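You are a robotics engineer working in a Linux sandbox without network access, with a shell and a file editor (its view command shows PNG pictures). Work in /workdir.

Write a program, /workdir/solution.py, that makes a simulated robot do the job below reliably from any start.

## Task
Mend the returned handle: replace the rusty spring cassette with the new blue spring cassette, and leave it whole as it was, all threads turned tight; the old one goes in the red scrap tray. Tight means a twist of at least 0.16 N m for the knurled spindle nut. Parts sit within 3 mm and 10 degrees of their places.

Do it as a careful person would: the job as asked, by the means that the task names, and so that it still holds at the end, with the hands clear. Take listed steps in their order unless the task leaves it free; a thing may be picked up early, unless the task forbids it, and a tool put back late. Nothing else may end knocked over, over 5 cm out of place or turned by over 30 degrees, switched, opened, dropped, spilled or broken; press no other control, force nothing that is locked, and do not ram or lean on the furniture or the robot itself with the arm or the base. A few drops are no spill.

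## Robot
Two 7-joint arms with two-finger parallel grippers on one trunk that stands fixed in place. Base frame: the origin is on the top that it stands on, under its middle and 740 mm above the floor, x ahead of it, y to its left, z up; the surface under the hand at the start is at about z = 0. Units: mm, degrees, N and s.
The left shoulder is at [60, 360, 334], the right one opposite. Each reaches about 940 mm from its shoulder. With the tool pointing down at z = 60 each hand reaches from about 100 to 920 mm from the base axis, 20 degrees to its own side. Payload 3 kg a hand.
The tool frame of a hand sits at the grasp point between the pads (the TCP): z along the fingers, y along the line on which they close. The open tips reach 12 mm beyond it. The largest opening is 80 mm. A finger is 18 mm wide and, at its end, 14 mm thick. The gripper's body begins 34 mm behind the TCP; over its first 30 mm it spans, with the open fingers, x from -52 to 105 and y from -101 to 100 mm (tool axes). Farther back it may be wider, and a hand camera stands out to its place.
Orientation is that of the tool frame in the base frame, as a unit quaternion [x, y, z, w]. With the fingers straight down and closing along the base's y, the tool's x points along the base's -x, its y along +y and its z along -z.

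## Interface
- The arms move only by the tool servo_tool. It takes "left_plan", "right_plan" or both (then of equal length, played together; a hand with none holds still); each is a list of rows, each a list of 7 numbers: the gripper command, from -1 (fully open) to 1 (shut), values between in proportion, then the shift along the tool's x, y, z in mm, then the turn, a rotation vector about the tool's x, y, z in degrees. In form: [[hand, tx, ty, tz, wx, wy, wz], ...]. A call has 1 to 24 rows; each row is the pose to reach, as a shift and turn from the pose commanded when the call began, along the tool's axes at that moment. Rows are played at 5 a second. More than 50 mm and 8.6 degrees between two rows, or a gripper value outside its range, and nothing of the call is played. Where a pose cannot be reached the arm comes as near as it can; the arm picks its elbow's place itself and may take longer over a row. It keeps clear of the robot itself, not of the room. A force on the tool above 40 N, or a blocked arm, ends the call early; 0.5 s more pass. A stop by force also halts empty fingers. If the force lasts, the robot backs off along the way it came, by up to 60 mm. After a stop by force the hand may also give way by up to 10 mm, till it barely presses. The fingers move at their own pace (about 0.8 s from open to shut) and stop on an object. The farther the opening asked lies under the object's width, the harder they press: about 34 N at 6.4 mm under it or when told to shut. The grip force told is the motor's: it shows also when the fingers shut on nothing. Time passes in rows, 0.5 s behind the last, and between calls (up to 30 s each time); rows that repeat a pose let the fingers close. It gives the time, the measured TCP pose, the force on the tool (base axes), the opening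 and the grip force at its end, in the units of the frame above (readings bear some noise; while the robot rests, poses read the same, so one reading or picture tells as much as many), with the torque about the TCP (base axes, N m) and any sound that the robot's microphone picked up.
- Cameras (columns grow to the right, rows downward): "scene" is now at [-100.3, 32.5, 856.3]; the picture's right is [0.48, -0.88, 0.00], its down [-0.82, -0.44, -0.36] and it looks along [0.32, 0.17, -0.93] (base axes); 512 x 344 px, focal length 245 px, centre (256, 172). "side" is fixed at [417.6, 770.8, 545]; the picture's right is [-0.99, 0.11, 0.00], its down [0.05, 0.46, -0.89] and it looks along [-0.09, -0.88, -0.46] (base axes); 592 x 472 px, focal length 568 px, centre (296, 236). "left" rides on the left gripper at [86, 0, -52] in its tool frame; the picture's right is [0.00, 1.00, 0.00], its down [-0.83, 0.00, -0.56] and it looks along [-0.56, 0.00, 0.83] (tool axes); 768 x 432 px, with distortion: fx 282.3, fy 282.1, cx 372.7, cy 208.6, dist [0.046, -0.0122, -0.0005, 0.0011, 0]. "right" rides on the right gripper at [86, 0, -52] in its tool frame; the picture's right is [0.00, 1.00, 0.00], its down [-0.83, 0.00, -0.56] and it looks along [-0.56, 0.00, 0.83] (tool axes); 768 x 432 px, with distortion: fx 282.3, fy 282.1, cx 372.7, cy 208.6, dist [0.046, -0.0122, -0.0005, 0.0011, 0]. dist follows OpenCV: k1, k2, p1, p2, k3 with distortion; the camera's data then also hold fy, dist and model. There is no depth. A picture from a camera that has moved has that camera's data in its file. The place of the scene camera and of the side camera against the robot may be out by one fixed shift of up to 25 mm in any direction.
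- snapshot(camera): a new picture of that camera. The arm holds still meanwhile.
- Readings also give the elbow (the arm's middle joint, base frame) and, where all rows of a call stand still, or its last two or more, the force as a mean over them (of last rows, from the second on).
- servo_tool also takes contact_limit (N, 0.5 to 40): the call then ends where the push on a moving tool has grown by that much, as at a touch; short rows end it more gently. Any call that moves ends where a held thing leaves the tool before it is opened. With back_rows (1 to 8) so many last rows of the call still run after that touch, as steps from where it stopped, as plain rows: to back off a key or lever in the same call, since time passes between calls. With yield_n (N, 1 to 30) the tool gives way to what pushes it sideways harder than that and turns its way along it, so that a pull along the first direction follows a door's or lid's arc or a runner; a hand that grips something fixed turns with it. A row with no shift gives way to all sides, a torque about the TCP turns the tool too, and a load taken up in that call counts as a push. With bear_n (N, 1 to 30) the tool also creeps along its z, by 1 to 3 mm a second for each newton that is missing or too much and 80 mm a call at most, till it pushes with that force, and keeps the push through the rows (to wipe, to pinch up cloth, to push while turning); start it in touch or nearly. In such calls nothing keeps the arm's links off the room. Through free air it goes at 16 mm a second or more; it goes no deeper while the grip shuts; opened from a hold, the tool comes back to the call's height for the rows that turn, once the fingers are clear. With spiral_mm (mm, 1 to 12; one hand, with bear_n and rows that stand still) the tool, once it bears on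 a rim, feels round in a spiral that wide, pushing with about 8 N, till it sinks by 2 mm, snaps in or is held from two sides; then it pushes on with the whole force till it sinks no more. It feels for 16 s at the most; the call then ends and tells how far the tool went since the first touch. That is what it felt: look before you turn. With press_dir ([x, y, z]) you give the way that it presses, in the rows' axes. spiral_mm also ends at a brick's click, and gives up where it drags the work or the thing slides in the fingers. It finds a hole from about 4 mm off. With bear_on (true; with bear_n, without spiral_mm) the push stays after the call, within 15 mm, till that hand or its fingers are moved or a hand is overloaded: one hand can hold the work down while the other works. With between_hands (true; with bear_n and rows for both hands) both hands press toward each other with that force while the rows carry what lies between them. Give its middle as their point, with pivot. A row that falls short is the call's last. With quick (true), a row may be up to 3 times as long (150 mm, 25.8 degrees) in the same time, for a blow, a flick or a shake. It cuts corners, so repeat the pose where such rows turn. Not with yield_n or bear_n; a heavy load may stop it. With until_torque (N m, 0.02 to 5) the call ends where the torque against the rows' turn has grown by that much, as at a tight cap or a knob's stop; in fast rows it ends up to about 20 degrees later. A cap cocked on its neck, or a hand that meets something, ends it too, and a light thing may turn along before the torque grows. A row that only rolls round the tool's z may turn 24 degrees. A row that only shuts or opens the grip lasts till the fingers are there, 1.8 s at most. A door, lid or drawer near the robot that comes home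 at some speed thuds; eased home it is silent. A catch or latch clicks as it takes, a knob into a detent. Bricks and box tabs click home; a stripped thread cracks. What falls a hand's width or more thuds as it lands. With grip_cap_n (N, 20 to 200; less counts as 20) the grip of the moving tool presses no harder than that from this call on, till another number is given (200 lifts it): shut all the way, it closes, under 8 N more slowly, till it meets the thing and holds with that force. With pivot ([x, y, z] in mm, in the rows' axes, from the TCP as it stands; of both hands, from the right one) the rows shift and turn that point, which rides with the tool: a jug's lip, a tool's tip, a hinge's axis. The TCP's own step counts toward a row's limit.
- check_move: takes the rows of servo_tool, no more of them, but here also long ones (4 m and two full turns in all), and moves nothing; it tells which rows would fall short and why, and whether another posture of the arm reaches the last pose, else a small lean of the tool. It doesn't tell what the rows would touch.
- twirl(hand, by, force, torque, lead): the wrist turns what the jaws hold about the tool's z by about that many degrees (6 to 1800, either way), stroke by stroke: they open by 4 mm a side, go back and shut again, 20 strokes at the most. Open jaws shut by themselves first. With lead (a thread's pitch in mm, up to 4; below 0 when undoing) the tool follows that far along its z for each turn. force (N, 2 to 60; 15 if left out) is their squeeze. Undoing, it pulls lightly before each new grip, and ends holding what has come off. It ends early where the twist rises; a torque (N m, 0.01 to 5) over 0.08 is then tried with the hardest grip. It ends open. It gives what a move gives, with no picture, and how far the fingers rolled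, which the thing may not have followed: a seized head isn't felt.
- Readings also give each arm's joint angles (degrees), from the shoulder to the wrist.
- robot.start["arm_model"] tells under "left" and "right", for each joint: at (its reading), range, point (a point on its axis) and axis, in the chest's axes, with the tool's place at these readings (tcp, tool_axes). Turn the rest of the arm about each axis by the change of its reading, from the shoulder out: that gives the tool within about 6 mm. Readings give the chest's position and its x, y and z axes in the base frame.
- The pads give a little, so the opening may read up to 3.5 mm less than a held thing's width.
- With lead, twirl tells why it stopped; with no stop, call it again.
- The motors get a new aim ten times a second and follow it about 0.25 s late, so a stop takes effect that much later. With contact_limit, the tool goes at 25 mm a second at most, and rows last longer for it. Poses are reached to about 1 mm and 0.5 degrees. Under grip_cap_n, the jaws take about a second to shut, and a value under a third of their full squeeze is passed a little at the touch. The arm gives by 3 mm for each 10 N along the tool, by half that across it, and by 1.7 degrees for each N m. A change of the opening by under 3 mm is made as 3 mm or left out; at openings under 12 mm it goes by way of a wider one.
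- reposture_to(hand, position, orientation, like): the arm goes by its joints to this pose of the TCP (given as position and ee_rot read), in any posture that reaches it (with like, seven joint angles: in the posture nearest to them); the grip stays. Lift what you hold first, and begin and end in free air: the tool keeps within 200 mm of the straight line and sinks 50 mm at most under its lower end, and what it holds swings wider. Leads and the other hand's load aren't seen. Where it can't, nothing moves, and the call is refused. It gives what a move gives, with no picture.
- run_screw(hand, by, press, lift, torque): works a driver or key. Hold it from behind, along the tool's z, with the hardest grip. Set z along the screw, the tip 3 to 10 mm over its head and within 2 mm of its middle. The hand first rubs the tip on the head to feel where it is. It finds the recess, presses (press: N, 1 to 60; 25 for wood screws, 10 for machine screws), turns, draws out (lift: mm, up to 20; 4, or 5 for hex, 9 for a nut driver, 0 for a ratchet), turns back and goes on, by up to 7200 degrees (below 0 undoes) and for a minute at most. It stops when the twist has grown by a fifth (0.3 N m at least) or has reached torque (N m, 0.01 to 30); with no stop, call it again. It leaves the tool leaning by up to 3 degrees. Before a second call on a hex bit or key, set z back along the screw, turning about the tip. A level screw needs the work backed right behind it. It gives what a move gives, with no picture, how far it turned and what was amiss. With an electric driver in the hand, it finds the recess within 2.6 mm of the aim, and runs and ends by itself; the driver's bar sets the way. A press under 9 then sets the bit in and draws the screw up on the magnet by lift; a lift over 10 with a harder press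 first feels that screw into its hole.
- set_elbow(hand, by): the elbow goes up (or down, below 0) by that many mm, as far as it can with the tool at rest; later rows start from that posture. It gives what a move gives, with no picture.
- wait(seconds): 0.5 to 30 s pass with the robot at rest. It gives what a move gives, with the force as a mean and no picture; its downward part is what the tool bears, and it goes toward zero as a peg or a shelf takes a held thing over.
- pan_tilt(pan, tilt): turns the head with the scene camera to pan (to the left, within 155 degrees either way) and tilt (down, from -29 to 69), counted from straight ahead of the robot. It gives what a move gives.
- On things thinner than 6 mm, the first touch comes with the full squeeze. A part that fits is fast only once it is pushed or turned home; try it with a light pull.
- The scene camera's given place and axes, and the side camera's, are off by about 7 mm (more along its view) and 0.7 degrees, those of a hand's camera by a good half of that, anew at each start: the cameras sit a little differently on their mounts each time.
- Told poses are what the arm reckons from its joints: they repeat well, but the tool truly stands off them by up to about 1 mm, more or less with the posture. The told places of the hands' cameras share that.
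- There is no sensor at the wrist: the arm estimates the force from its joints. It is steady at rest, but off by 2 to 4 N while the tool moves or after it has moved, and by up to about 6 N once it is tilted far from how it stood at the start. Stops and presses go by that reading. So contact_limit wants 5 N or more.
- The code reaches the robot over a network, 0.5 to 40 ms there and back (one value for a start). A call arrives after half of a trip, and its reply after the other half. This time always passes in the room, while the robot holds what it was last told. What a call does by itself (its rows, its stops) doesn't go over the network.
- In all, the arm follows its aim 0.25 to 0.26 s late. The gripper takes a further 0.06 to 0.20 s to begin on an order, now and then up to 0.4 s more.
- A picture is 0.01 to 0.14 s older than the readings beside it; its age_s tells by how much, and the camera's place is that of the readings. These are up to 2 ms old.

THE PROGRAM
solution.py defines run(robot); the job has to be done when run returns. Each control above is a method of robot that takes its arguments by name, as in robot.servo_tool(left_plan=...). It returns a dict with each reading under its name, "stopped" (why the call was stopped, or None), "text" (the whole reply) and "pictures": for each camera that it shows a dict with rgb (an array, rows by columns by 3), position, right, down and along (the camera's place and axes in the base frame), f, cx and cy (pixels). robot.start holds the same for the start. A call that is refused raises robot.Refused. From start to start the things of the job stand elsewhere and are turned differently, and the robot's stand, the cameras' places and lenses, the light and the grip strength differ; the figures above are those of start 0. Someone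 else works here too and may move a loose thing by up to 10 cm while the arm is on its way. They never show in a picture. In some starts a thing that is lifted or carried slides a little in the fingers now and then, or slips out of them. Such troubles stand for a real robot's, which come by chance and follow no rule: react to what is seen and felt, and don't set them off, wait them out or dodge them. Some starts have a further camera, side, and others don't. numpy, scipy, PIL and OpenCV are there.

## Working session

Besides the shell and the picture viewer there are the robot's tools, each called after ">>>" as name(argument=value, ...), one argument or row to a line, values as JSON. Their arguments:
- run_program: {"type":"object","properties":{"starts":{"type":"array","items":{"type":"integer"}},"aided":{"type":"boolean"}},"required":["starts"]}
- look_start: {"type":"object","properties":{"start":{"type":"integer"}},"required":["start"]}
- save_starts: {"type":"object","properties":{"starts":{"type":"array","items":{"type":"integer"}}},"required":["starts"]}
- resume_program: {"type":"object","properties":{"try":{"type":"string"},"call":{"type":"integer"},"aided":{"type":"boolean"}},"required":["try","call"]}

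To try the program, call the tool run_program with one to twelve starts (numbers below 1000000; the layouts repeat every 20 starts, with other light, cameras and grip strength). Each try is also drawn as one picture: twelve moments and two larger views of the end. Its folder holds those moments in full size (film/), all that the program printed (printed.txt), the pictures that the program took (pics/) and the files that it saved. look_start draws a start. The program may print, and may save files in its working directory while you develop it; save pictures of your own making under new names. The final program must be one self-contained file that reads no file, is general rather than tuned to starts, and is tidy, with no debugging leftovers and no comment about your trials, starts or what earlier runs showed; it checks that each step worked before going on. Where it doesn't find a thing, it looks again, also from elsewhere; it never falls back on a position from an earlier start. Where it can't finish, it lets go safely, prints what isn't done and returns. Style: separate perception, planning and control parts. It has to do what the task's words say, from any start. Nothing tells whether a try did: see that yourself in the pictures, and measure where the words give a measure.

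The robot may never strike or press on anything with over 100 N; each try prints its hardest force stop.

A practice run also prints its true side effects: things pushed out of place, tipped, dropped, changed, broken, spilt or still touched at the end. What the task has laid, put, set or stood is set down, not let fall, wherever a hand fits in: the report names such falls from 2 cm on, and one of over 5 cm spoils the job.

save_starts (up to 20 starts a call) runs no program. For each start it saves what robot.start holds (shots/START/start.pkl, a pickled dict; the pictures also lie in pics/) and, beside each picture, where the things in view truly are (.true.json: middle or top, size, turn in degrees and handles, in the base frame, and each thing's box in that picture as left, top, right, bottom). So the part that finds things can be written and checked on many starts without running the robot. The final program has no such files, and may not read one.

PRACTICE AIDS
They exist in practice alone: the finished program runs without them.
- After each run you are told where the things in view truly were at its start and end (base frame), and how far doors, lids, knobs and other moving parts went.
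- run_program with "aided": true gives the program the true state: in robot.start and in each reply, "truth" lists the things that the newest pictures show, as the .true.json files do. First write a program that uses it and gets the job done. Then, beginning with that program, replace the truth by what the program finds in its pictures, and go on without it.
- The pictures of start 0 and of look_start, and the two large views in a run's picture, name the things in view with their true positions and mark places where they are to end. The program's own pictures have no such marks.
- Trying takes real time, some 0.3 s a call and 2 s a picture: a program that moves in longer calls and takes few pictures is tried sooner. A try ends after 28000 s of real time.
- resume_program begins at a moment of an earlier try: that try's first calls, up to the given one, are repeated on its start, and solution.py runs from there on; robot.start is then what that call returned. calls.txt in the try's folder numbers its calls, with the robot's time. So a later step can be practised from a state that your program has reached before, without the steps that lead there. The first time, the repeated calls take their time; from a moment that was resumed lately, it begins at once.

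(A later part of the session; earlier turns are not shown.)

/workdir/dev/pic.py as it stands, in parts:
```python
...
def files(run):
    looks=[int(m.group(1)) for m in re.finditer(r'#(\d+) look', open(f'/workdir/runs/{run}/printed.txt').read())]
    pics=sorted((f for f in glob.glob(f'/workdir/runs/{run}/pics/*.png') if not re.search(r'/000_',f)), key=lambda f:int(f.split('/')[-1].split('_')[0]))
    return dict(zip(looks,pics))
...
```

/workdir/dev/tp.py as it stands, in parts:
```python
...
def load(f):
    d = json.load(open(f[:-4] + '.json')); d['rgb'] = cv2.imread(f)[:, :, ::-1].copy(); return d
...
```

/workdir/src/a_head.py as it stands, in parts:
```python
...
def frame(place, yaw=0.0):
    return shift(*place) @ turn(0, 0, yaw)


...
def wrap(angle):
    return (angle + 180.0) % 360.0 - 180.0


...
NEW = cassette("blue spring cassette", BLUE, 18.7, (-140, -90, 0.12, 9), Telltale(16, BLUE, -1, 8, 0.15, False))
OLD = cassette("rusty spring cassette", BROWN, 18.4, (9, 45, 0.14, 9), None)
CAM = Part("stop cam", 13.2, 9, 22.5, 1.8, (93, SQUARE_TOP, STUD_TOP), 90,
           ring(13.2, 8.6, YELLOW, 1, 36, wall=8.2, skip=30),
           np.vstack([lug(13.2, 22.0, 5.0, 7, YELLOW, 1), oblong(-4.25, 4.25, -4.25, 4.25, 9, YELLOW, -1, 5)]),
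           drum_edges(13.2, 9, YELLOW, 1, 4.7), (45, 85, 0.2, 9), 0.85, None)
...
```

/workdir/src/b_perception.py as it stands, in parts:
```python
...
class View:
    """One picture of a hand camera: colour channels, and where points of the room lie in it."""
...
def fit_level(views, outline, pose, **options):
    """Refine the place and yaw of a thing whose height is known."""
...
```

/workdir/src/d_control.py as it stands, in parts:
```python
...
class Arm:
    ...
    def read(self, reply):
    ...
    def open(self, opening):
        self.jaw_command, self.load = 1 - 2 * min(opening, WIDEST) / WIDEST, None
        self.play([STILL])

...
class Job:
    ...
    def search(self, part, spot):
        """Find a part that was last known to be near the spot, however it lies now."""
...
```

View /workdir/v/a.png

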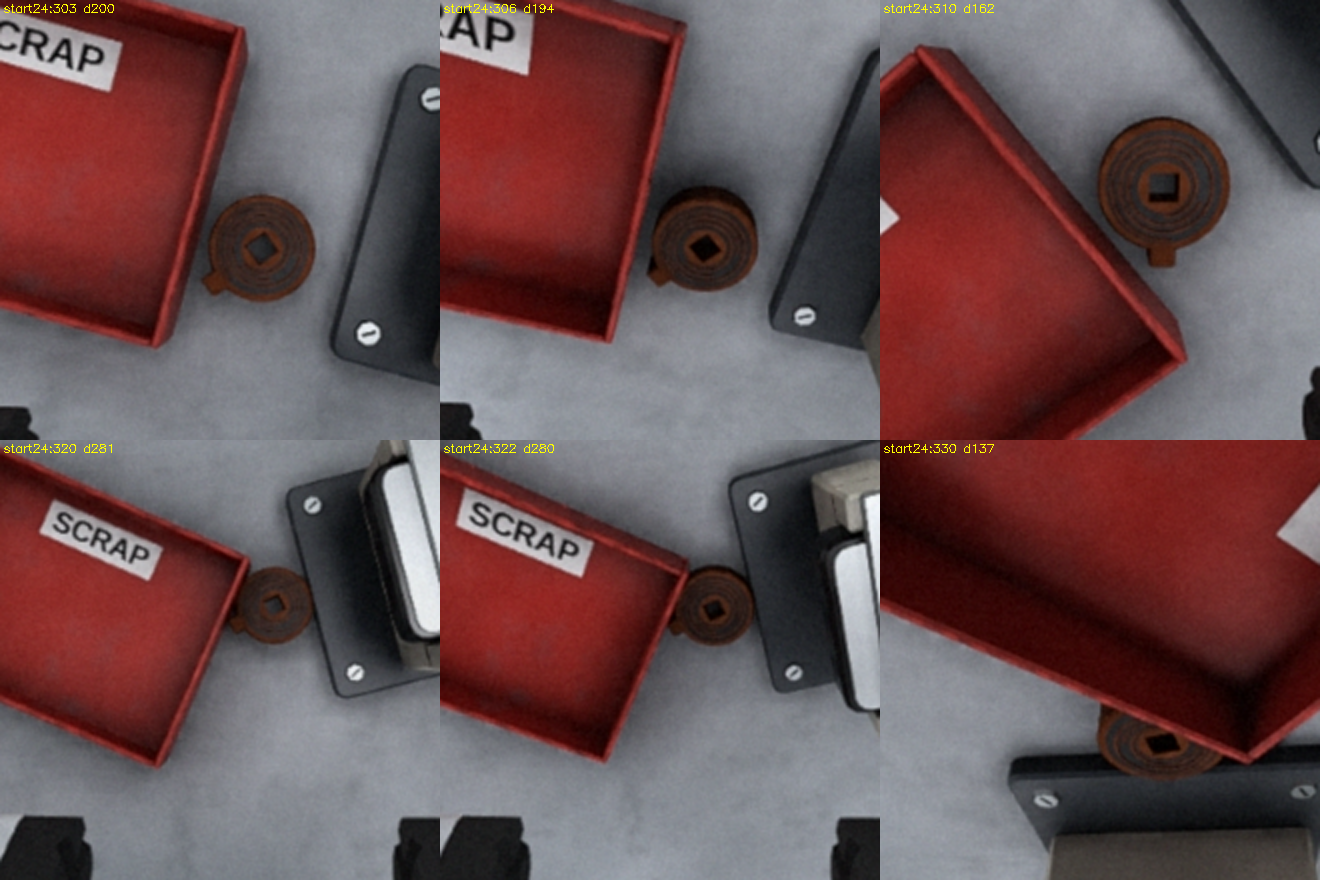

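```bash
cd /workdir && sed -n 1,455p src/b_perception.py
```

```text
# ======================================================================================
# Perception
# ======================================================================================

SEEN = 0.5                                      # the share of its outline by which a part counts as seen


class View:
    """One picture of a hand camera: colour channels, and where points of the room lie in it."""

    def __init__(self, picture, mount_error):
        rgb = picture["rgb"].astype(np.float32)
        middle = rgb[: rgb.shape[0] * 2 // 3].reshape(-1, 3)[::5]
        plain = middle[middle.sum(1) > np.percentile(middle.sum(1), 45)]
        cast = np.median(plain / (plain.mean(1, keepdims=True) + 1), axis=0)
        rgb = cv2.GaussianBlur(rgb / (cast * np.median(plain.mean(1)) + 1), (0, 0), 0.6)
        r, g, b = np.moveaxis(rgb, 2, 0)
        grey = (r + g + b) / 3
        self.rgb = rgb
        self.channels = np.dstack([np.sqrt(grey), b - r, (r + g) / 2 - b, 1.5 * (r - g), (g - b) / (grey + 0.1)])
        axes = np.array([picture["right"], picture["down"], picture["along"]], float).T
        self.told = np.eye(4)
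        self.told[:3, :3] = Rotation.from_matrix(axes).as_matrix()
        self.told[:3, 3] = picture["position"]
        self.lens = picture["f"], picture.get("fy", picture["f"]), picture["cx"], picture["cy"]
        self.distortion = np.array(picture.get("dist", np.zeros(5)), float)
        self.correct(mount_error)

    def correct(self, mount_error):
        """Allow for how the camera sits on the hand: a shift and a turn from its told pose."""
        self.pose = self.told @ shift(*mount_error[:3]) @ turn(*mount_error[3:])
        self.place = self.pose[:3, 3]
        self.aim = self.place - self.pose[:3, 2] * self.place[2] / min(self.pose[2, 2], -0.3)

    def project(self, points):
        """The pixels (column, row) at which the points are seen."""
        local = (points - self.place) @ self.pose[:3, :3]
        depth = np.maximum(local[..., 2], 1.0)
        x, y = np.clip(local[..., 0] / depth, -1.6, 1.6), np.clip(local[..., 1] / depth, -1.2, 1.2)
        k1, k2, p1, p2, k3 = self.distortion
        r2 = x * x + y * y
        stretch = 1 + r2 * (k1 + r2 * (k2 + r2 * k3))
        fx, fy, cx, cy = self.lens
        return np.stack([cx + fx * (x * stretch + 2 * p1 * x * y + p2 * (r2 + 2 * x * x)),
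                         cy + fy * (y * stretch + 2 * p2 * x * y + p1 * (r2 + 2 * y * y))], axis=-1)

    def inside(self, pixels):
        rows, columns = self.channels.shape[:2]
        u, v = pixels[..., 0], pixels[..., 1]
        return (u >= 1) & (u < columns - 2) & (v >= 1) & (v < rows - 2)

    def sample(self, pixels, channel):
        """Interpolated values of the given channels; outside the picture those of its border."""
        rows, columns = self.channels.shape[:2]
        u, v = np.clip(pixels[..., 0], 0, columns - 1.001), np.clip(pixels[..., 1], 0, rows - 1.001)
        i, j = v.astype(int), u.astype(int)
        a, b, c = v - i, u - j, self.channels
        return ((c[i, j, channel] * (1 - b) + c[i, j + 1, channel] * b) * (1 - a)
                + (c[i + 1, j, channel] * (1 - b) + c[i + 1, j + 1, channel] * b) * a)

    def pixel_size(self, points):
        return np.linalg.norm(points - self.place, axis=-1) / self.lens[0]

    def seen_edges(self, outline, pose, offsets=0.0):
        """Places and normals of an outline's edges; a wall that faces the camera ends at its foot."""
        normals = outline[:, 3:5] @ pose[:3, :2].T
        points = carry(pose, outline[:, :3]) + offsets
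        facing = ((self.place - points) * normals).sum(-1) > 0
        return points - (facing * outline[:, 5])[..., None] * pose[:3, 2], normals


def contrast(view, outline, points, normals, width, plain=0.15):
    """How well (up to 1) the picture shows each of the outline's edges, for sets of their places and normals.

    A step as large as plain counts nearly in full. One that may go either way must stand out from the grain inside.
    """
    channel, sign = outline[:, 6].astype(int), outline[:, 7]
    across = normals * np.maximum(width, view.pixel_size(points))[..., None]
    outside = view.project(points + across)
    inner = view.sample(view.project(points - across), channel)
    step = inner - view.sample(outside, channel)
    grain = 0 if sign.all() else inner - view.sample(view.project(points - 2.2 * across), channel)
    return np.tanh(np.where(sign == 0, np.abs(step) - np.abs(grain), step * sign) / plain) * view.inside(outside)


def by_score(found):
    return found[1]


def batches(rows):
    return np.array_split(rows, len(rows) // 1500 + 1)


def contrast_scores(view, outline, pose, offsets, width=1.2):
    """How well the outline fits the picture with its pose moved by each of the offsets."""
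    return np.concatenate([contrast(view, outline, *view.seen_edges(outline, pose, batch[:, None]), width).mean(1)
                           for batch in batches(offsets)])


def best_turn(view, outline, pose, yaws, offsets, width=1.2):
    """The best of the pose's variants, turned by the yaws and moved by the offsets, with its score."""
    table = np.array([contrast_scores(view, outline, pose @ turn(0, 0, yaw), offsets, width) for yaw in yaws])
    i, j = np.unravel_index(table.argmax(), table.shape)
    return shift(*offsets[j]) @ pose @ turn(0, 0, yaws[i]), table[i, j]


def find_edges(view, outline, pose, reach):
    """For each edge point: the pixel of the strongest fitting edge across it, its normal, its strength."""
    points, normals = view.seen_edges(outline, pose)
    pixels = view.project(points)
    along = view.project(points + 0.5 * np.cross(pose[:3, 2], normals)) - pixels
    across = np.c_[-along[:, 1], along[:, 0]] / (np.linalg.norm(along, axis=1, keepdims=True) + 1e-9)
    across *= np.sign(((view.project(points + 0.5 * normals) - pixels) * across).sum(1))[:, None]
    steps = np.arange(-reach - 3, reach + 3.01, 0.25)
    profile = view.sample(pixels[:, None] + steps[:, None] * across[:, None], outline[:, 6:7].astype(int))
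    fall = -gaussian_filter1d(profile, 2.5, axis=1, order=1, mode="nearest") * 12
    fall = np.where(outline[:, 7:8] == 0, np.abs(fall), fall * outline[:, 7:8])
    peak = (fall > np.roll(fall, 1, 1)) & (fall >= np.roll(fall, -1, 1)) & (np.abs(steps) <= reach)
    best = np.argmax(fall * peak * (1 - 0.4 * (steps / reach) ** 2), axis=1).clip(1, len(steps) - 2)
    before, strength, after = (fall[np.arange(len(best)), best + k] for k in (-1, 0, 1))
    place = steps[best] + 0.125 * (before - after) / np.minimum(before - 2 * strength + after, -1e-9)
    found = peak[np.arange(len(best)), best] & view.inside(pixels)
    return pixels + np.where(found, place, 0)[:, None] * across, across, np.where(found, strength, 0)


def fit_edges(views, outline, pose_of, spread, reaches=(3, 2, 1.5), faint=0.04):
    """Fit parameters, each expected within its spread of zero, so that the outline lies on the edges.

    Returns the parameters and the share of the outline that then lies on an edge.
    """
    spread = np.array(spread, float)
    values = np.zeros(len(spread))

    def misses(values):
        pose = pose_of(values)
        return np.concatenate([((view.project(view.seen_edges(outline, pose)[0]) - pixels) * across).sum(1)
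                               for view, (pixels, across, _) in zip(views, edges)])

    for reach in reaches:
        pose = pose_of(values)
        edges = [find_edges(view, outline, pose, reach) for view in views]
        strength = np.concatenate([edge[2] for edge in edges])
        weight = np.clip(strength / (3 * faint), 0, 1) * (strength > faint)
        scale = reach / 4

        def residuals(values):
            miss = misses(values)
            return np.r_[weight * np.sign(miss) * np.sqrt(np.log1p((miss / scale) ** 2)), values / spread]

        values = least_squares(residuals, values, x_scale=spread, max_nfev=25).x
    return values, float(np.mean((np.abs(misses(values)) < 1.0) & (strength > faint)))


def fit_level(views, outline, pose, **options):
    """Refine the place and yaw of a thing whose height is known."""
    def pose_of(v):
        return shift(v[0], v[1], 0) @ pose @ turn(0, 0, v[2])

    values, share = fit_edges(views, outline, pose_of, (5, 5, 10), **options)
    return pose_of(values), share


def peaks(offsets, scores, count, spacing):
    """The best few offsets that lie apart from one another."""
    scores, chosen = scores.copy(), []
    while len(chosen) < count and np.isfinite(scores.max()):
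        chosen.append(offsets[scores.argmax()])
        scores[np.linalg.norm(offsets - chosen[-1], axis=1) < spacing] = -np.inf
    return chosen


def find_part(view, part, near, span, allowed=None):
    """The part's pose, standing at the height of the pose near and within span of it, and the fit's share."""
    step = float(np.clip(view.pixel_size(near[:3, 3]) * 1.5, 1.2, 2.2))
    offsets = grid(span, span, step)
    offsets = offsets[view.inside(view.project(near[:3, 3] + offsets + [0, 0, part.height]))]
    if allowed is not None and len(offsets):
        offsets = offsets[allowed(near[:3, 3] + offsets)]
    if not len(offsets):
        return near, 0.0
    scores = contrast_scores(view, part.rings[::2], near, offsets)
    yaws = np.arange(0, 360, 6.0) if part.keyed else [0.0]
    tries = [best_turn(view, part.outline, shift(*offset) @ near, yaws, grid(step, step, step / 2))
             for offset in peaks(offsets, scores, 3, part.radius / 2)]
    pose, share = fit_level([view], part.outline, max(tries, key=by_score)[0])
    return (pose if part.keyed else frame(pose[:3, 3], heading(near))), share


def find_on_spindle(view, part, handle):
    """The part's pose on the spindle, at its seat or caught higher up, and the fit's share.

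    The nut's rim is faint and as wide as the cam under it, so half of its share is that it hides the cam's brass.
    """
    def at(height):
        yaws = np.arange(0, 360, 5.0) if part.keyed else [0.0]
        pose, _ = best_turn(view, part.outline, raised(handle, height), yaws, grid(1, 1, 1))
        values, share = fit_edges([view], part.outline, lambda v: shift(*v[:3]) @ pose @ turn(0, 0, v[3]),
                                  (0.4, 0.4, 0.4, 10))
        return frame(raised(handle, height)[:3, 3], heading(pose) + values[3] * part.keyed), share

    pose, share = max(map(at, part.rests), key=lambda found: found[1] + 0.1 * (found[0][2, 3] == part.seat))
    if part is NUT:
        share = (share + likely(view, NUT, carry(pose, ring(8, 0, LIGHT, 0, 12)[:, :3])).mean()) / 2
    return pose, share


def likely(view, part, points):
    """Which of the points are in the picture and have the part's colour there; for the grey nut, also some detail."""
    pixels, scale = view.project(points), 1 / view.pixel_size(view.aim)
    seen = view.inside(pixels)
    u, v = (pixels * seen[:, None]).round().astype(int).T
    smooth = cv2.GaussianBlur(view.rgb, (0, 0), 4 * scale)
    if part is NUT:
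        seen &= cv2.GaussianBlur(np.abs(view.rgb - smooth).mean(-1), (0, 0), 6 * scale)[v, u] > 0.028
    r, g, b = smooth[v, u].T
    hue, saturation = np.degrees(np.arctan2(g - b, r - g)), np.hypot(g - b, r - g) / ((r + g + b) / 3 + 0.1)
    least_hue, most_hue, least, most = part.tint
    return seen & (least_hue <= hue) & (hue <= most_hue) & (least <= saturation) & (saturation <= most)


def unchanged(pairs, points):
    """Which of the points have nothing new round them, by pairs of earlier and later pictures from the same places."""
    patches, seen, changed = points[:, None] + grid(8, 8, 4), np.zeros(len(points)), np.zeros(len(points))
    for before, after in pairs:
        old, new = (view.sample(view.project(patches), LIGHT) for view in (before, after))
        inside = after.inside(after.project(points))
        seen += inside
        changed += inside & ((new - old).std(1) > 0.025 + 0.25 * old.std(1))
    return changed < np.minimum(seen // 2, 2)


def nut_scores(view, middles, turned, squareness, contour):
    """The nut mirrors what is round it and has a faint contour, so its dark bore and its knurl count as well."""
    ribs = [ring(NUT.radius, z, LIGHT, 0, 17, skip=120)[:, :3] * [-1, 1, 1] for z in (-1.5, 1.5)]
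    spots = np.vstack([*ribs, ring(6.3, 6, LIGHT, 0, 8)[:, :3], [0, 0, 5.5]])
    pixels = view.project(middles + spots @ turned)
    light = view.sample(pixels, LIGHT)
    grey = np.abs(view.sample(pixels, BLUE)) < 0.25 * (light ** 2 + 0.1)
    lower, upper, face, centre = np.split(light, [17, 34, 42], axis=1)
    along = np.abs(upper - lower)
    knurl = np.tanh((np.abs(np.diff(lower + upper)) - along[:, 1:] - along[:, :-1]) / 0.08).mean(1)
    darker = np.tanh((face - centre) / 0.15)
    bore = (darker.mean(1) + darker.min(1)) / 2
    scores = np.average([contour, knurl, bore], axis=0, weights=[
        np.full(len(bore), 1.5), 1.5 * (1 - squareness ** 2), np.clip(3 * squareness - 0.3, 0, 1)])
    greyness = np.where(squareness > 0.75, grey[:, 34:42].mean(1), grey[:, :34].mean(1))
    return scores * (1 + greyness) / 2 * view.inside(pixels).all(1)


def lie_scores(view, part, lies, width):
    """How well the part fits the picture for each way to lie: a row of its middle and the direction of its axis.

    Half of the score is that of the worst of the four sides, so that a bar or a corner won't pass for the part.
    """
    edges, on_face = np.vstack(part.body), np.repeat([False, True], [len(some) for some in part.body])
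    middles, axes = lies[:, None, :3], lies[:, None, 3:]
    rays = unit(view.place - middles)
    squareness = (rays * axes).sum(-1, keepdims=True)
    z = np.where(squareness < 0, -axes, axes)
    y = unit(np.cross(z, rays))
    turned = np.concatenate([np.cross(y, z), y, z], axis=1)
    points, normals = middles + (edges[:, :3] - [0, 0, part.height / 2]) @ turned, edges[:, 3:5] @ turned[:, :2]
    points -= ((((view.place - points) * normals).sum(-1) > 0) * edges[:, 5])[..., None] * z
    outward = unit((np.abs(squareness) + 0.05) * normals - (normals * rays).sum(-1, keepdims=True) * z)
    values = contrast(view, edges, points, outward, width, plain=0.05)
    if part is NUT:
        return nut_scores(view, middles, turned, np.abs(squareness[:, 0, 0]), values[:, ~on_face].mean(1))
    weights = np.where(on_face, np.minimum(1, 2 * np.abs(squareness[..., 0])), 1)
    ways = outward @ np.concatenate([y, -y, np.cross(y, rays), np.cross(rays, y)], axis=1).swapaxes(1, 2)
    sides = np.maximum(ways, 0) ** 4 * ~on_face[:, None]
    return ((values * weights).sum(1) / weights.sum(1) + ((values[..., None] * sides).sum(1) / sides.sum(1)).min(1)) / 2


def mean_lie_scores(views, part, lies, width):
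    return np.concatenate([np.mean([lie_scores(view, part, batch, width) for view in views], axis=0)
                           for batch in batches(lies)])


def refine_lie(views, part, lies, floor):
    """Vary the best of the ways to lie ever more finely. Returns the pose that fits best, and its score.

    No lie sinks into the floor, and one that rests on it, flat or on the rim, is preferred to one that leans.
    """
    chance = np.random.default_rng(0)
    spread = np.array([0.4, 0.4, 0.4 if len(views) > 1 else 0.1, 0.05, 0.05, 0.05])
    for width in (3.0, 2.5, 2.0, 1.6, 1.3, 1.0, 0.8, 0.8):
        resting = lies.copy()
        resting[:, 3:] *= np.where(np.abs(lies[:, 5:]) > 0.7, [0, 0, 1], [1, 1, 0])
        resting[:, 2] = 0
        kept = []
        for family in (resting, lies):
            family[:, 3:] = unit(family[:, 3:])
            family[:, 2] = np.maximum(family[:, 2], floor(family[:, :3]) + part.middle_height(family[:, 5]))
            scores = mean_lie_scores(views, part, family, width)
            kept.append((family[np.argsort(-scores)[:20]], scores.max()))
        best = np.vstack([family for family, _ in kept])
        lies = np.vstack([best, np.repeat(best, 15, axis=0) + chance.normal(size=(15 * len(best), 6)) * width * spread])
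    (lie, *_), score = kept[int(kept[1][1] > kept[0][1] + 0.08)]
    axis = lie[3:] * (-1 if lie[5] < 0 else 1)
    slope = np.degrees(np.arctan2(np.hypot(*axis[:2]), axis[2]))
    return frame(lie[:3], bearing(axis)) @ turn(0, slope, 0) @ shift(0, 0, -part.height / 2), score


def find_fallen(views, part, places, floor):
    """How the part may lie, flat, leaning or on its side, at any of the places: a few poses with their scores."""
    places = places[np.mean([likely(view, part, places + [0, 0, part.middle_height(0.9)]) for view in views], 0) >= 0.5]
    if not len(places):
        return []
    axes = [(turn(0, 0, yaw) @ turn(0, slope, 0))[:3, 2]
            for slope, yaws in ((0, [0]), (45, range(0, 360, 45)), (90, range(0, 180, 15))) for yaw in yaws]
    lies = np.vstack([np.c_[places + [0, 0, part.middle_height(axis[2])], np.tile(axis, (len(places), 1))]
                      for axis in axes])
    scores, levels = mean_lie_scores(views, part, lies, 2.5), floor(lies[:, :3])
    found = [refine_lie(views, part, lies[np.linalg.norm(lies[:, :3] - middle, axis=1) < 10], floor)
             for level in set(levels) for middle in peaks(lies[levels == level, :3], scores[levels == level], 3, 15)]
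    return sorted(found, key=by_score, reverse=True)


@dataclass
class Sighting:
    """How a part that was lost seems to lie. From a sureness of 1 on it is plainly known."""
    sureness: float = 0.0
    pose: np.ndarray = None
    flat: bool = False          # on the spindle or on something else that is known
    upside_down: bool = False


def sight_part(views, part, near, room):
    """What close views from several sides show of a part near that place."""
    fits = [find_part(view, part, frame((*near[:2], room.floor(near[None])[0])), 12) for view in views]
    if all(share > SEEN + 0.15 and apart(pose, fits[0][0]) < 2.5 for pose, share in fits):
        return Sighting(1, fits[0][0], True)
    places = room.resting_places(part, near, 18)
    found = find_fallen(views, part, np.vstack([places, places + [0, 0, 8]]), room.floor_for(part))
    if not found:
        return Sighting()
    pose, sureness = found[0][0], found[0][1] / part.plain
    if part is NUT:                             # face on it scores higher, and so does what looks like it
        sureness *= 1 - 0.2 * abs(pose[2, 2])
    if tilt(pose) > 15:
        return Sighting(sureness, pose)
    level = frame(part.middle(pose) - [0, 0, part.height / 2])
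    above_floor = level[2, 3] - room.floor(level[None, :3, 3])[0]
    if apart(level, room.handle) < 4:
        fits = [find_on_spindle(views[-1], part, room.handle)]
    elif abs(above_floor) < 2:
        fits = [find_part(view, part, raised(level, -above_floor), 3) for view in views]
    else:
        return Sighting(sureness, level)
    share = np.median([share for _, share in fits])
    if share > SEEN + 0.15 and sureness > 0.7:
        return Sighting(max(1, sureness), fits[0][0], True)
    return Sighting(sureness, fits[0][0], True) if share > SEEN and tilt(pose) < 1 else Sighting(sureness, level)


def upside_down(views, part, pose):
    """Whether a part that lies level shows its underside. From some sides the light hides the edge that tells."""
    edge = part.telltale
    if edge is None or tilt(pose) > 1:
        return False
    near_arc = ring(edge.radius, part.height, edge.channel, edge.sign, 15, skip=135)
    places = [find_part(view, part, pose, 3)[0][:3, 3] for view in views]
    steps = [np.median(find_edges(view, near_arc, frame(place, bearing(place - view.place)), edge.reach)[2])
             for view, place in zip(views, places)]
    return (max(steps) > edge.least) == edge.underneath


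def colour_blobs(view, channel, least, height, area_range):
    """Level patches of a colour at a height, of about the given area, as poses with y along their length."""
    colour = view.channels[..., channel] / (view.rgb.mean(-1) + 0.15)
    mask = cv2.morphologyEx((colour > least).astype(np.uint8), cv2.MORPH_CLOSE, np.ones((3, 3), np.uint8))
    fx, fy, cx, cy = view.lens
    matrix = np.array([[fx, 0, cx], [0, fy, cy], [0, 0, 1.0]])
    found = []
    for contour in cv2.findContours(mask, cv2.RETR_EXTERNAL, cv2.CHAIN_APPROX_SIMPLE)[0]:
        flat = cv2.undistortPoints(contour.astype(np.float64), matrix, view.distortion)[:, 0]
        rays = np.c_[flat, np.ones(len(flat))] @ view.pose[:3, :3].T
        if len(rays) < 4 or rays[:, 2].max() > -0.2:
            continue
        points = view.place + rays * ((height - view.place[2]) / rays[:, 2:])
        (x, y), (width, length), angle = cv2.minAreaRect(points[:, :2].astype(np.float32))
        if area_range[0] < width * length < area_range[1]:
            found.append(frame((x, y, 0), wrap(2 * (angle + (90 if width > length else 0))) / 2))
    return found


def find_handle(view):
    """The handle in its holder, found by its yellow label and the cup next to that; None if it isn't seen."""
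    tries = []
    for label, way in itertools.product(colour_blobs(view, YELLOW, 0.45, PLATE_TOP, (550, 1400)), (0, 180)):
        pose, score = max((best_turn(view, HOLDER, label @ turn(0, 0, way + yaw) @ shift(0, -60, 0), [0.0],
                                     grid(4, 4, 2), 3.0) for yaw in range(-8, 9, 2)), key=by_score)
        if best_turn(view, CUP_TOP, pose, [0.0], grid(8, 8, 2), 3.0)[1] > 0.25:
            tries.append((pose, score))
    pose, score = max(tries, key=by_score, default=(None, 0))
    return fit_level([view], HOLDER, pose)[0] if score > 0.5 else None


def find_tray(view, last=None):
    """The red tray, where it was last or elsewhere; None if it isn't seen."""
    guesses = colour_blobs(view, RED, 0.6, 20, (13000, 26000)) + ([] if last is None else [last])
    tries = [fit_level([view], TRAY, tray, reaches=(10, 5, 2.5)) for tray in guesses]
    pose, share = max(tries, key=by_score, default=(None, 0))
    return pose if share > 0.4 else None


def find_leaflet(views, handle):
    """The leaflet that stands behind the handle, found by its print; None if it isn't seen."""
    patches = [(np.c_[np.zeros(14), np.tile(np.linspace(left, right, 7), 2), np.repeat([bottom + 2, top - 2], 7)],
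                np.full(14, shade)) for left, right, bottom, top, shade in LEAFLET_PRINT]
    spots = carry(LEAFLET_SLOPE, np.vstack([patch[0] for patch in patches]))
    shades = np.concatenate([patch[1] for patch in patches])

    def scores(pose, offsets):
        total = 0.0
        for view in views:
            pixels = view.project(carry(pose, spots) + offsets[:, None])
            seen = view.inside(pixels)
            light = np.minimum(view.sample(pixels, LIGHT), 1.1)
            count = seen.sum(1, keepdims=True) + 1e-6
            light = (light - (light * seen).sum(1, keepdims=True) / count) * seen
            total = total + (light * shades).sum(1) / np.sqrt(((light ** 2).sum(1) + 0.3) * len(shades))
        return total / len(views)

    pose, score = handle @ shift(200, 0, 0), 0.0
    for offsets, yaws in ((grid(144, 240, 12), np.arange(-32, 33, 4)), (grid(12, 12, 3), np.arange(-4, 5))):
        table = np.array([scores(pose @ turn(0, 0, yaw), offsets) for yaw in yaws])
        i, j = np.unravel_index(table.argmax(), table.shape)
        pose, score = shift(*offsets[j]) @ pose @ turn(0, 0, yaws[i]), table[i, j]
    return pose if score > 0.35 else None


def calibrate(views, handle):
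    """From close views of the handle from several sides: the camera's mount error and the handle's pose."""
    label = np.array([[0, 60, PLATE_TOP]])
    seen = [view.project(carry(best_turn(view, PLATE, handle, [0.0], grid(14, 14, 1))[0], label)) for view in views]
    spread = np.array([4, 4, 4, 0.4, 0.4, 0.4, 10, 10, 2])

    def pose_of(values):
        for view in views:
            view.correct(values[:6])
        return shift(*values[6:8], 0) @ handle @ turn(0, 0, values[8])

    def label_misses(values):
        middle = carry(pose_of(values), label)
        return np.r_[np.ravel([view.project(middle) - pixel for view, pixel in zip(views, seen)]) / 2, values / spread]

    rough = least_squares(label_misses, np.zeros(9)).x
    values, share = fit_edges(views, PLATE, lambda values: pose_of(rough + values), spread, reaches=(6, 3, 2, 1.5))
    return (rough + values)[:6], pose_of(rough + values), share
```

```bash
cd /workdir && cat dev/tp.py dev/pic.py | head -60; grep -n "calibrate" runs/054_start24/printed.txt | cut -c1-200
```

```text
import sys, json, glob, time
exec(open('/workdir/src/a_head.py').read() + open('/workdir/src/b_perception.py').read() + open('/workdir/src/c_planning.py').read())
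np.set_printoptions(suppress=True, linewidth=200, precision=2)
def load(f):
    d = json.load(open(f[:-4] + '.json')); d['rgb'] = cv2.imread(f)[:, :, ::-1].copy(); return d
def xyz(p): return None if p is None else np.r_[p[:3, 3], heading(p)].round(2)
def overlay(view, outline, pose, k=4, half=70):
    pts = view.project(view.seen_edges(outline, pose)[0]); c = pts.mean(0).astype(int)
    im = np.clip(255 * (view.rgb / 1.3) ** .7, 0, 255).astype(np.uint8)
    im = cv2.copyMakeBorder(im, 400, 400, 400, 400, 0); c = np.clip(c, -200, 900)
    im = cv2.resize(im[c[1] + 400 - half:c[1] + 400 + half, c[0] + 400 - half:c[0] + 400 + half], None, fx=k, fy=k, interpolation=cv2.INTER_CUBIC)
    for p in pts: cv2.circle(im, tuple(((p - c + half + .5) * k - .5).round().astype(int).tolist()), 1, (0, 255, 0), -1)
    return im
def sheet(ims, cols, out='v/a.png'):
    h = max(i.shape[0] for i in ims); w = max(i.shape[1] for i in ims)
    W = np.zeros((h * ((len(ims) + cols - 1) // cols), w * cols, 3), np.uint8)
    for n, i in enumerate(ims): W[n // cols * h:n // cols * h + i.shape[0], n % cols * w:n % cols * w + i.shape[1]] = i
    cv2.imwrite('/workdir/' + out, W[:, :, ::-1])

import pickle
def chains_of(start):
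    chest = shift(*start['chest position']); chest[:3, :3] = np.array(start['chest axes']).T
    return {s: Chain(start['arm_model'][s], chest) for s in ('left', 'right')}
# pic.py cols scale run:call ... -> v/a.png ; call = hook number
import sys, glob, re, cv2, numpy as np
def files(run):
    looks=[int(m.group(1)) for m in re.finditer(r'#(\d+) look', open(f'/workdir/runs/{run}/printed.txt').read())]
    pics=sorted((f for f in glob.glob(f'/workdir/runs/{run}/pics/*.png') if not re.search(r'/000_',f)), key=lambda f:int(f.split('/')[-1].split('_')[0]))
    return dict(zip(looks,pics))
if __name__=='__main__':
    cols,scale=int(sys.argv[1]),float(sys.argv[2]); ims=[]
    for a in sys.argv[3:]:
        run,calls=a.split(':')
        for c in calls.split(','):
            im=cv2.resize(cv2.imread(files(run)[int(c)]),None,fx=scale,fy=scale,interpolation=cv2.INTER_AREA)
            cv2.putText(im,run+':'+c,(4,14),0,.45,(0,255,255),1); ims.append(im)
    h,w=ims[0].shape[:2]; W=np.zeros((h*((len(ims)+cols-1)//cols),w*cols,3),np.uint8)
    for n,i in enumerate(ims): W[n//cols*h:n//cols*h+h,n%cols*w:n%cols*w+w]=i
    cv2.imwrite('/workdir/v/a.png',W)
28:  calibrate 5 [-2.92  4.    2.91 -0.01  0.39  0.06] (295.4 -23.7 0.0 y-0.5 t0.0) -> (301.1 -19.4 0.0 y0.6 t0.0) share 0.82
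167:  calibrate 5 [ 4.69  3.43 -2.   -0.18 -0.11  0.07] (300.2 -19.6 0.0 y0.6 t0.0) -> (300.2 -19.2 0.0 y-0.4 t0.0) share 0.69
```

```bash
cd /workdir && cat > dev/t66.py <<'EOF'
import sys,re; sys.path.insert(0,'/workdir/dev')
exec(open('/workdir/dev/tp.py').read()); from pic import files
parts={'rusty spr':OLD,'blue spri':NEW,'stop cam':CAM}
rows=[]
for d in sorted(glob.glob('runs/05[24]_*')):
    run=d[5:]; L=open(d+'/printed.txt').read().splitlines(); F=files(run); me={}; side=None
    for i,l in enumerate(L):
        m=re.search(r'#(\d+) look (left|right)',l)
        if m: n,side=int(m.group(1)),m.group(2)
        m=re.search(r'calibrate \d \[(.*?)\]',l)
        if m: me[side]=np.array(m.group(1).split(),float)
        m=re.search(r'find (rusty spr|blue spri|stop cam) 12 \((\S+) (\S+) (\S+) y(\S+) t\S+\) share (\S+) TRUE \[(.*?)\] y(\S+) t(\S+)',l)
        if m and ' look ' in L[i-1] and ' look ' not in L[i-3] and 'spr 12' not in L[i+1] and 'spri 12' not in L[i+1] and 'cam 12' not in L[i+1] and side in me and float(m.group(6))>.35 and abs(float(m.group(9))) in (0,180):
            part=parts[m.group(1)]; x,y,z,yaw,share=map(float,m.groups()[1:6]); ty=float(m.group(8))+180*(part is CAM)
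            v=View(load(F[n]),me[side]); out=[]
            for off in (0,20,90,180):
                p,s=fit_level([v],part.outline,frame((x+.5,y-.5,z),yaw if off==0 and abs(wrap(yaw-ty))<8 else ty+off)); out.append(s-share)
            rows.append((run,n,part.name[:5],share,wrap(yaw-ty),float(m.group(9)),*out))
bad=[r for r in rows if abs(r[4])>8]; good=[r for r in rows if abs(r[4])<=8]
print(len(good),'good; kept - best at true, +20, +90, +180: percentiles 0 5 50 95 100'); print(np.percentile([r[6:] for r in good],[0,5,50,95,100],axis=0))
print('wrong heading within .06:',[(r[0],r[1],r[2],r[3],np.round(r[7:],2).tolist()) for r in good if max(r[7:])>-.06][:20])
for r in bad[:45]: print(r[:3],np.round(r[3:],2))
EOF
OMP_NUM_THREADS=1 timeout 550 python3 dev/t66.py
```

```text
116 good; kept - best at true, +20, +90, +180: percentiles 0 5 50 95 100
[[-0.03 -0.34 -0.29 -0.31]
 [-0.01 -0.27 -0.26 -0.24]
 [ 0.   -0.11 -0.15 -0.16]
 [ 0.02  0.   -0.03 -0.01]
 [ 0.05  0.05  0.06  0.04]]
wrong heading within .06: [('052_start10', 132, 'rusty', 0.5, [0.05, 0.05, -0.11]), ('052_start10', 266, 'rusty', 0.55, [-0.07, -0.03, -0.15]), ('052_start10', 284, 'rusty', 0.59, [0.02, -0.16, -0.15]), ('052_start10', 367, 'rusty', 0.54, [-0.04, -0.09, -0.09]), ('052_start10', 409, 'rusty', 0.57, [-0.03, -0.13, -0.08]), ('052_start15', 181, 'rusty', 0.66, [-0.07, -0.01, 0.04]), ('052_start15', 202, 'rusty', 0.66, [-0.03, -0.04, -0.06]), ('052_start15', 259, 'rusty', 0.79, [-0.06, -0.12, -0.16]), ('052_start15', 276, 'rusty', 0.65, [-0.11, -0.06, -0.0]), ('052_start15', 355, 'rusty', 0.63, [-0.07, -0.09, 0.02]), ('052_start17', 312, 'rusty', 0.83, [-0.04, -0.1, -0.18]), ('052_start2', 76, 'stop ', 0.84, [-0.0, -0.22, -0.23]), ('052_start5', 98, 'rusty', 0.66, [-0.17, -0.04, -0.12]), ('052_start5',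 170, 'rusty', 0.51, [-0.12, -0.11, -0.03]), ('054_start24', 280, 'stop ', 0.78, [0.0, -0.14, -0.2]), ('054_start24', 369, 'rusty', 0.56, [0.01, -0.08, -0.02]), ('054_start24', 404, 'rusty', 0.51, [-0.06, -0.07, -0.02]), ('054_start24', 433, 'rusty', 0.55, [-0.05, -0.09, -0.03]), ('054_start24', 584, 'rusty', 0.51, [-0.12, -0.06, -0.08]), ('054_start24', 615, 'rusty', 0.5, [-0.07, -0.05, -0.01])]
('054_start24', 330, 'rusty') [  0.6  -84.8    0.    -0.1   -0.11  -0.09  -0.14]
('054_start24', 332, 'rusty') [   0.51 -178.1     0.     -0.08   -0.05    0.      0.  ]
('054_start24', 334, 'rusty') [ 0.54 26.8   0.   -0.06 -0.11 -0.09 -0.1 ]
('054_start24', 367, 'rusty') [  0.55 -78.     0.    -0.03  -0.12  -0.04  -0.16]
('054_start24', 373, 'rusty') [  0.51 -93.5    0.     0.04  -0.14  -0.05  -0.01]
('054_start24', 375, 'rusty') [  0.56 -83.8    0.    -0.02  -0.02  -0.01  -0.05]
('054_start24', 377, 'rusty') [   0.51 -176.3     0.      0.05   -0.01    0.1     0.03]
('054_start24', 400, 'rusty') [  0.5  173.2    0.     0.01  -0.02   0.     0.  ]
('054_start24', 402, 'rusty') [ 0.51 23.9   0.    0.05  0.05 -0.07  0.03]
('054_start24', 435, 'rusty') [ 0.5  24.6   0.   -0.1   0.   -0.04 -0.04]
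('054_start24', 439, 'rusty') [   0.57 -114.      0.     -0.06   -0.02   -0.07    0.  ]
('054_start24', 443, 'rusty') [  0.57 -82.6    0.    -0.07  -0.09  -0.12  -0.11]
('054_start24', 466, 'rusty') [  0.52 174.8    0.     0.    -0.02  -0.02  -0.09]
('054_start24', 468, 'rusty') [ 0.6  31.7   0.   -0.11 -0.04 -0.16 -0.11]
('054_start24', 470, 'rusty') [ 0.5  25.    0.   -0.01  0.01 -0.04 -0.04]
('054_start24', 474, 'rusty') [  0.51 179.6    0.     0.     0.01  -0.05   0.  ]
('054_start24', 493, 'rusty') [  0.54 -77.9    0.    -0.09   0.01  -0.09  -0.13]
('054_start24', 495, 'rusty') [ 0.57 99.7   0.   -0.06 -0.05 -0.08 -0.12]
('054_start24', 499, 'rusty') [ 0.55 22.4   0.   -0.03 -0.   -0.04 -0.04]
('054_start24', 501, 'rusty') [  0.63 -90.4    0.    -0.08  -0.07  -0.06  -0.03]
('054_start24', 503, 'rusty') [  0.54 -99.9    0.    -0.02  -0.02  -0.02  -0.04]
('054_start24', 522, 'rusty') [  0.57 -87.     0.    -0.09  -0.09  -0.09  -0.07]
('054_start24', 524, 'rusty') [  0.57 179.5    0.    -0.06  -0.11  -0.11   0.  ]
('054_start24', 526, 'rusty') [  0.56 -73.7    0.    -0.05  -0.1   -0.08  -0.12]
('054_start24', 528, 'rusty') [  0.57 -82.9    0.     0.03  -0.02  -0.07  -0.12]
('054_start24', 547, 'rusty') [  0.56 175.5    0.    -0.04  -0.04  -0.06   0.01]
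('054_start24', 550, 'rusty') [ 0.59 31.6   0.   -0.05 -0.09 -0.09  0.01]
('054_start24', 553, 'rusty') [ 0.54 26.4   0.    0.02 -0.   -0.04 -0.06]
('054_start24', 555, 'rusty') [ 0.52 95.    0.    0.02  0.03 -0.01 -0.01]
('054_start24', 580, 'rusty') [  0.62 -80.1    0.    -0.07  -0.1   -0.1   -0.1 ]
('054_start24', 607, 'rusty') [  0.6  -96.7    0.    -0.06  -0.11  -0.14  -0.15]
('054_start24', 611, 'rusty') [  0.56 -85.5    0.    -0.05  -0.05  -0.02  -0.13]
('054_start24', 613, 'rusty') [  0.56 -77.5    0.    -0.06  -0.01  -0.04  -0.11]
('054_start24', 632, 'rusty') [ 0.55 98.2   0.   -0.01 -0.09 -0.03 -0.01]
('054_start24', 636, 'rusty') [  0.51 -90.4    0.     0.    -0.08   0.    -0.12]
('054_start24', 638, 'rusty') [ 0.52 99.3   0.   -0.01 -0.01 -0.04 -0.06]
('054_start24', 640, 'rusty') [ 0.5  -8.9   0.    0.02 -0.05 -0.02 -0.06]
('054_start24', 642, 'rusty') [   0.59 -179.      0.     -0.05   -0.07   -0.07   -0.  ]
('054_start24', 671, 'rusty') [  0.51 -96.4    0.     0.01  -0.07  -0.06  -0.11]
('054_start24', 677, 'rusty') [ 0.52 41.5   0.    0.03 -0.07 -0.04 -0.06]
```

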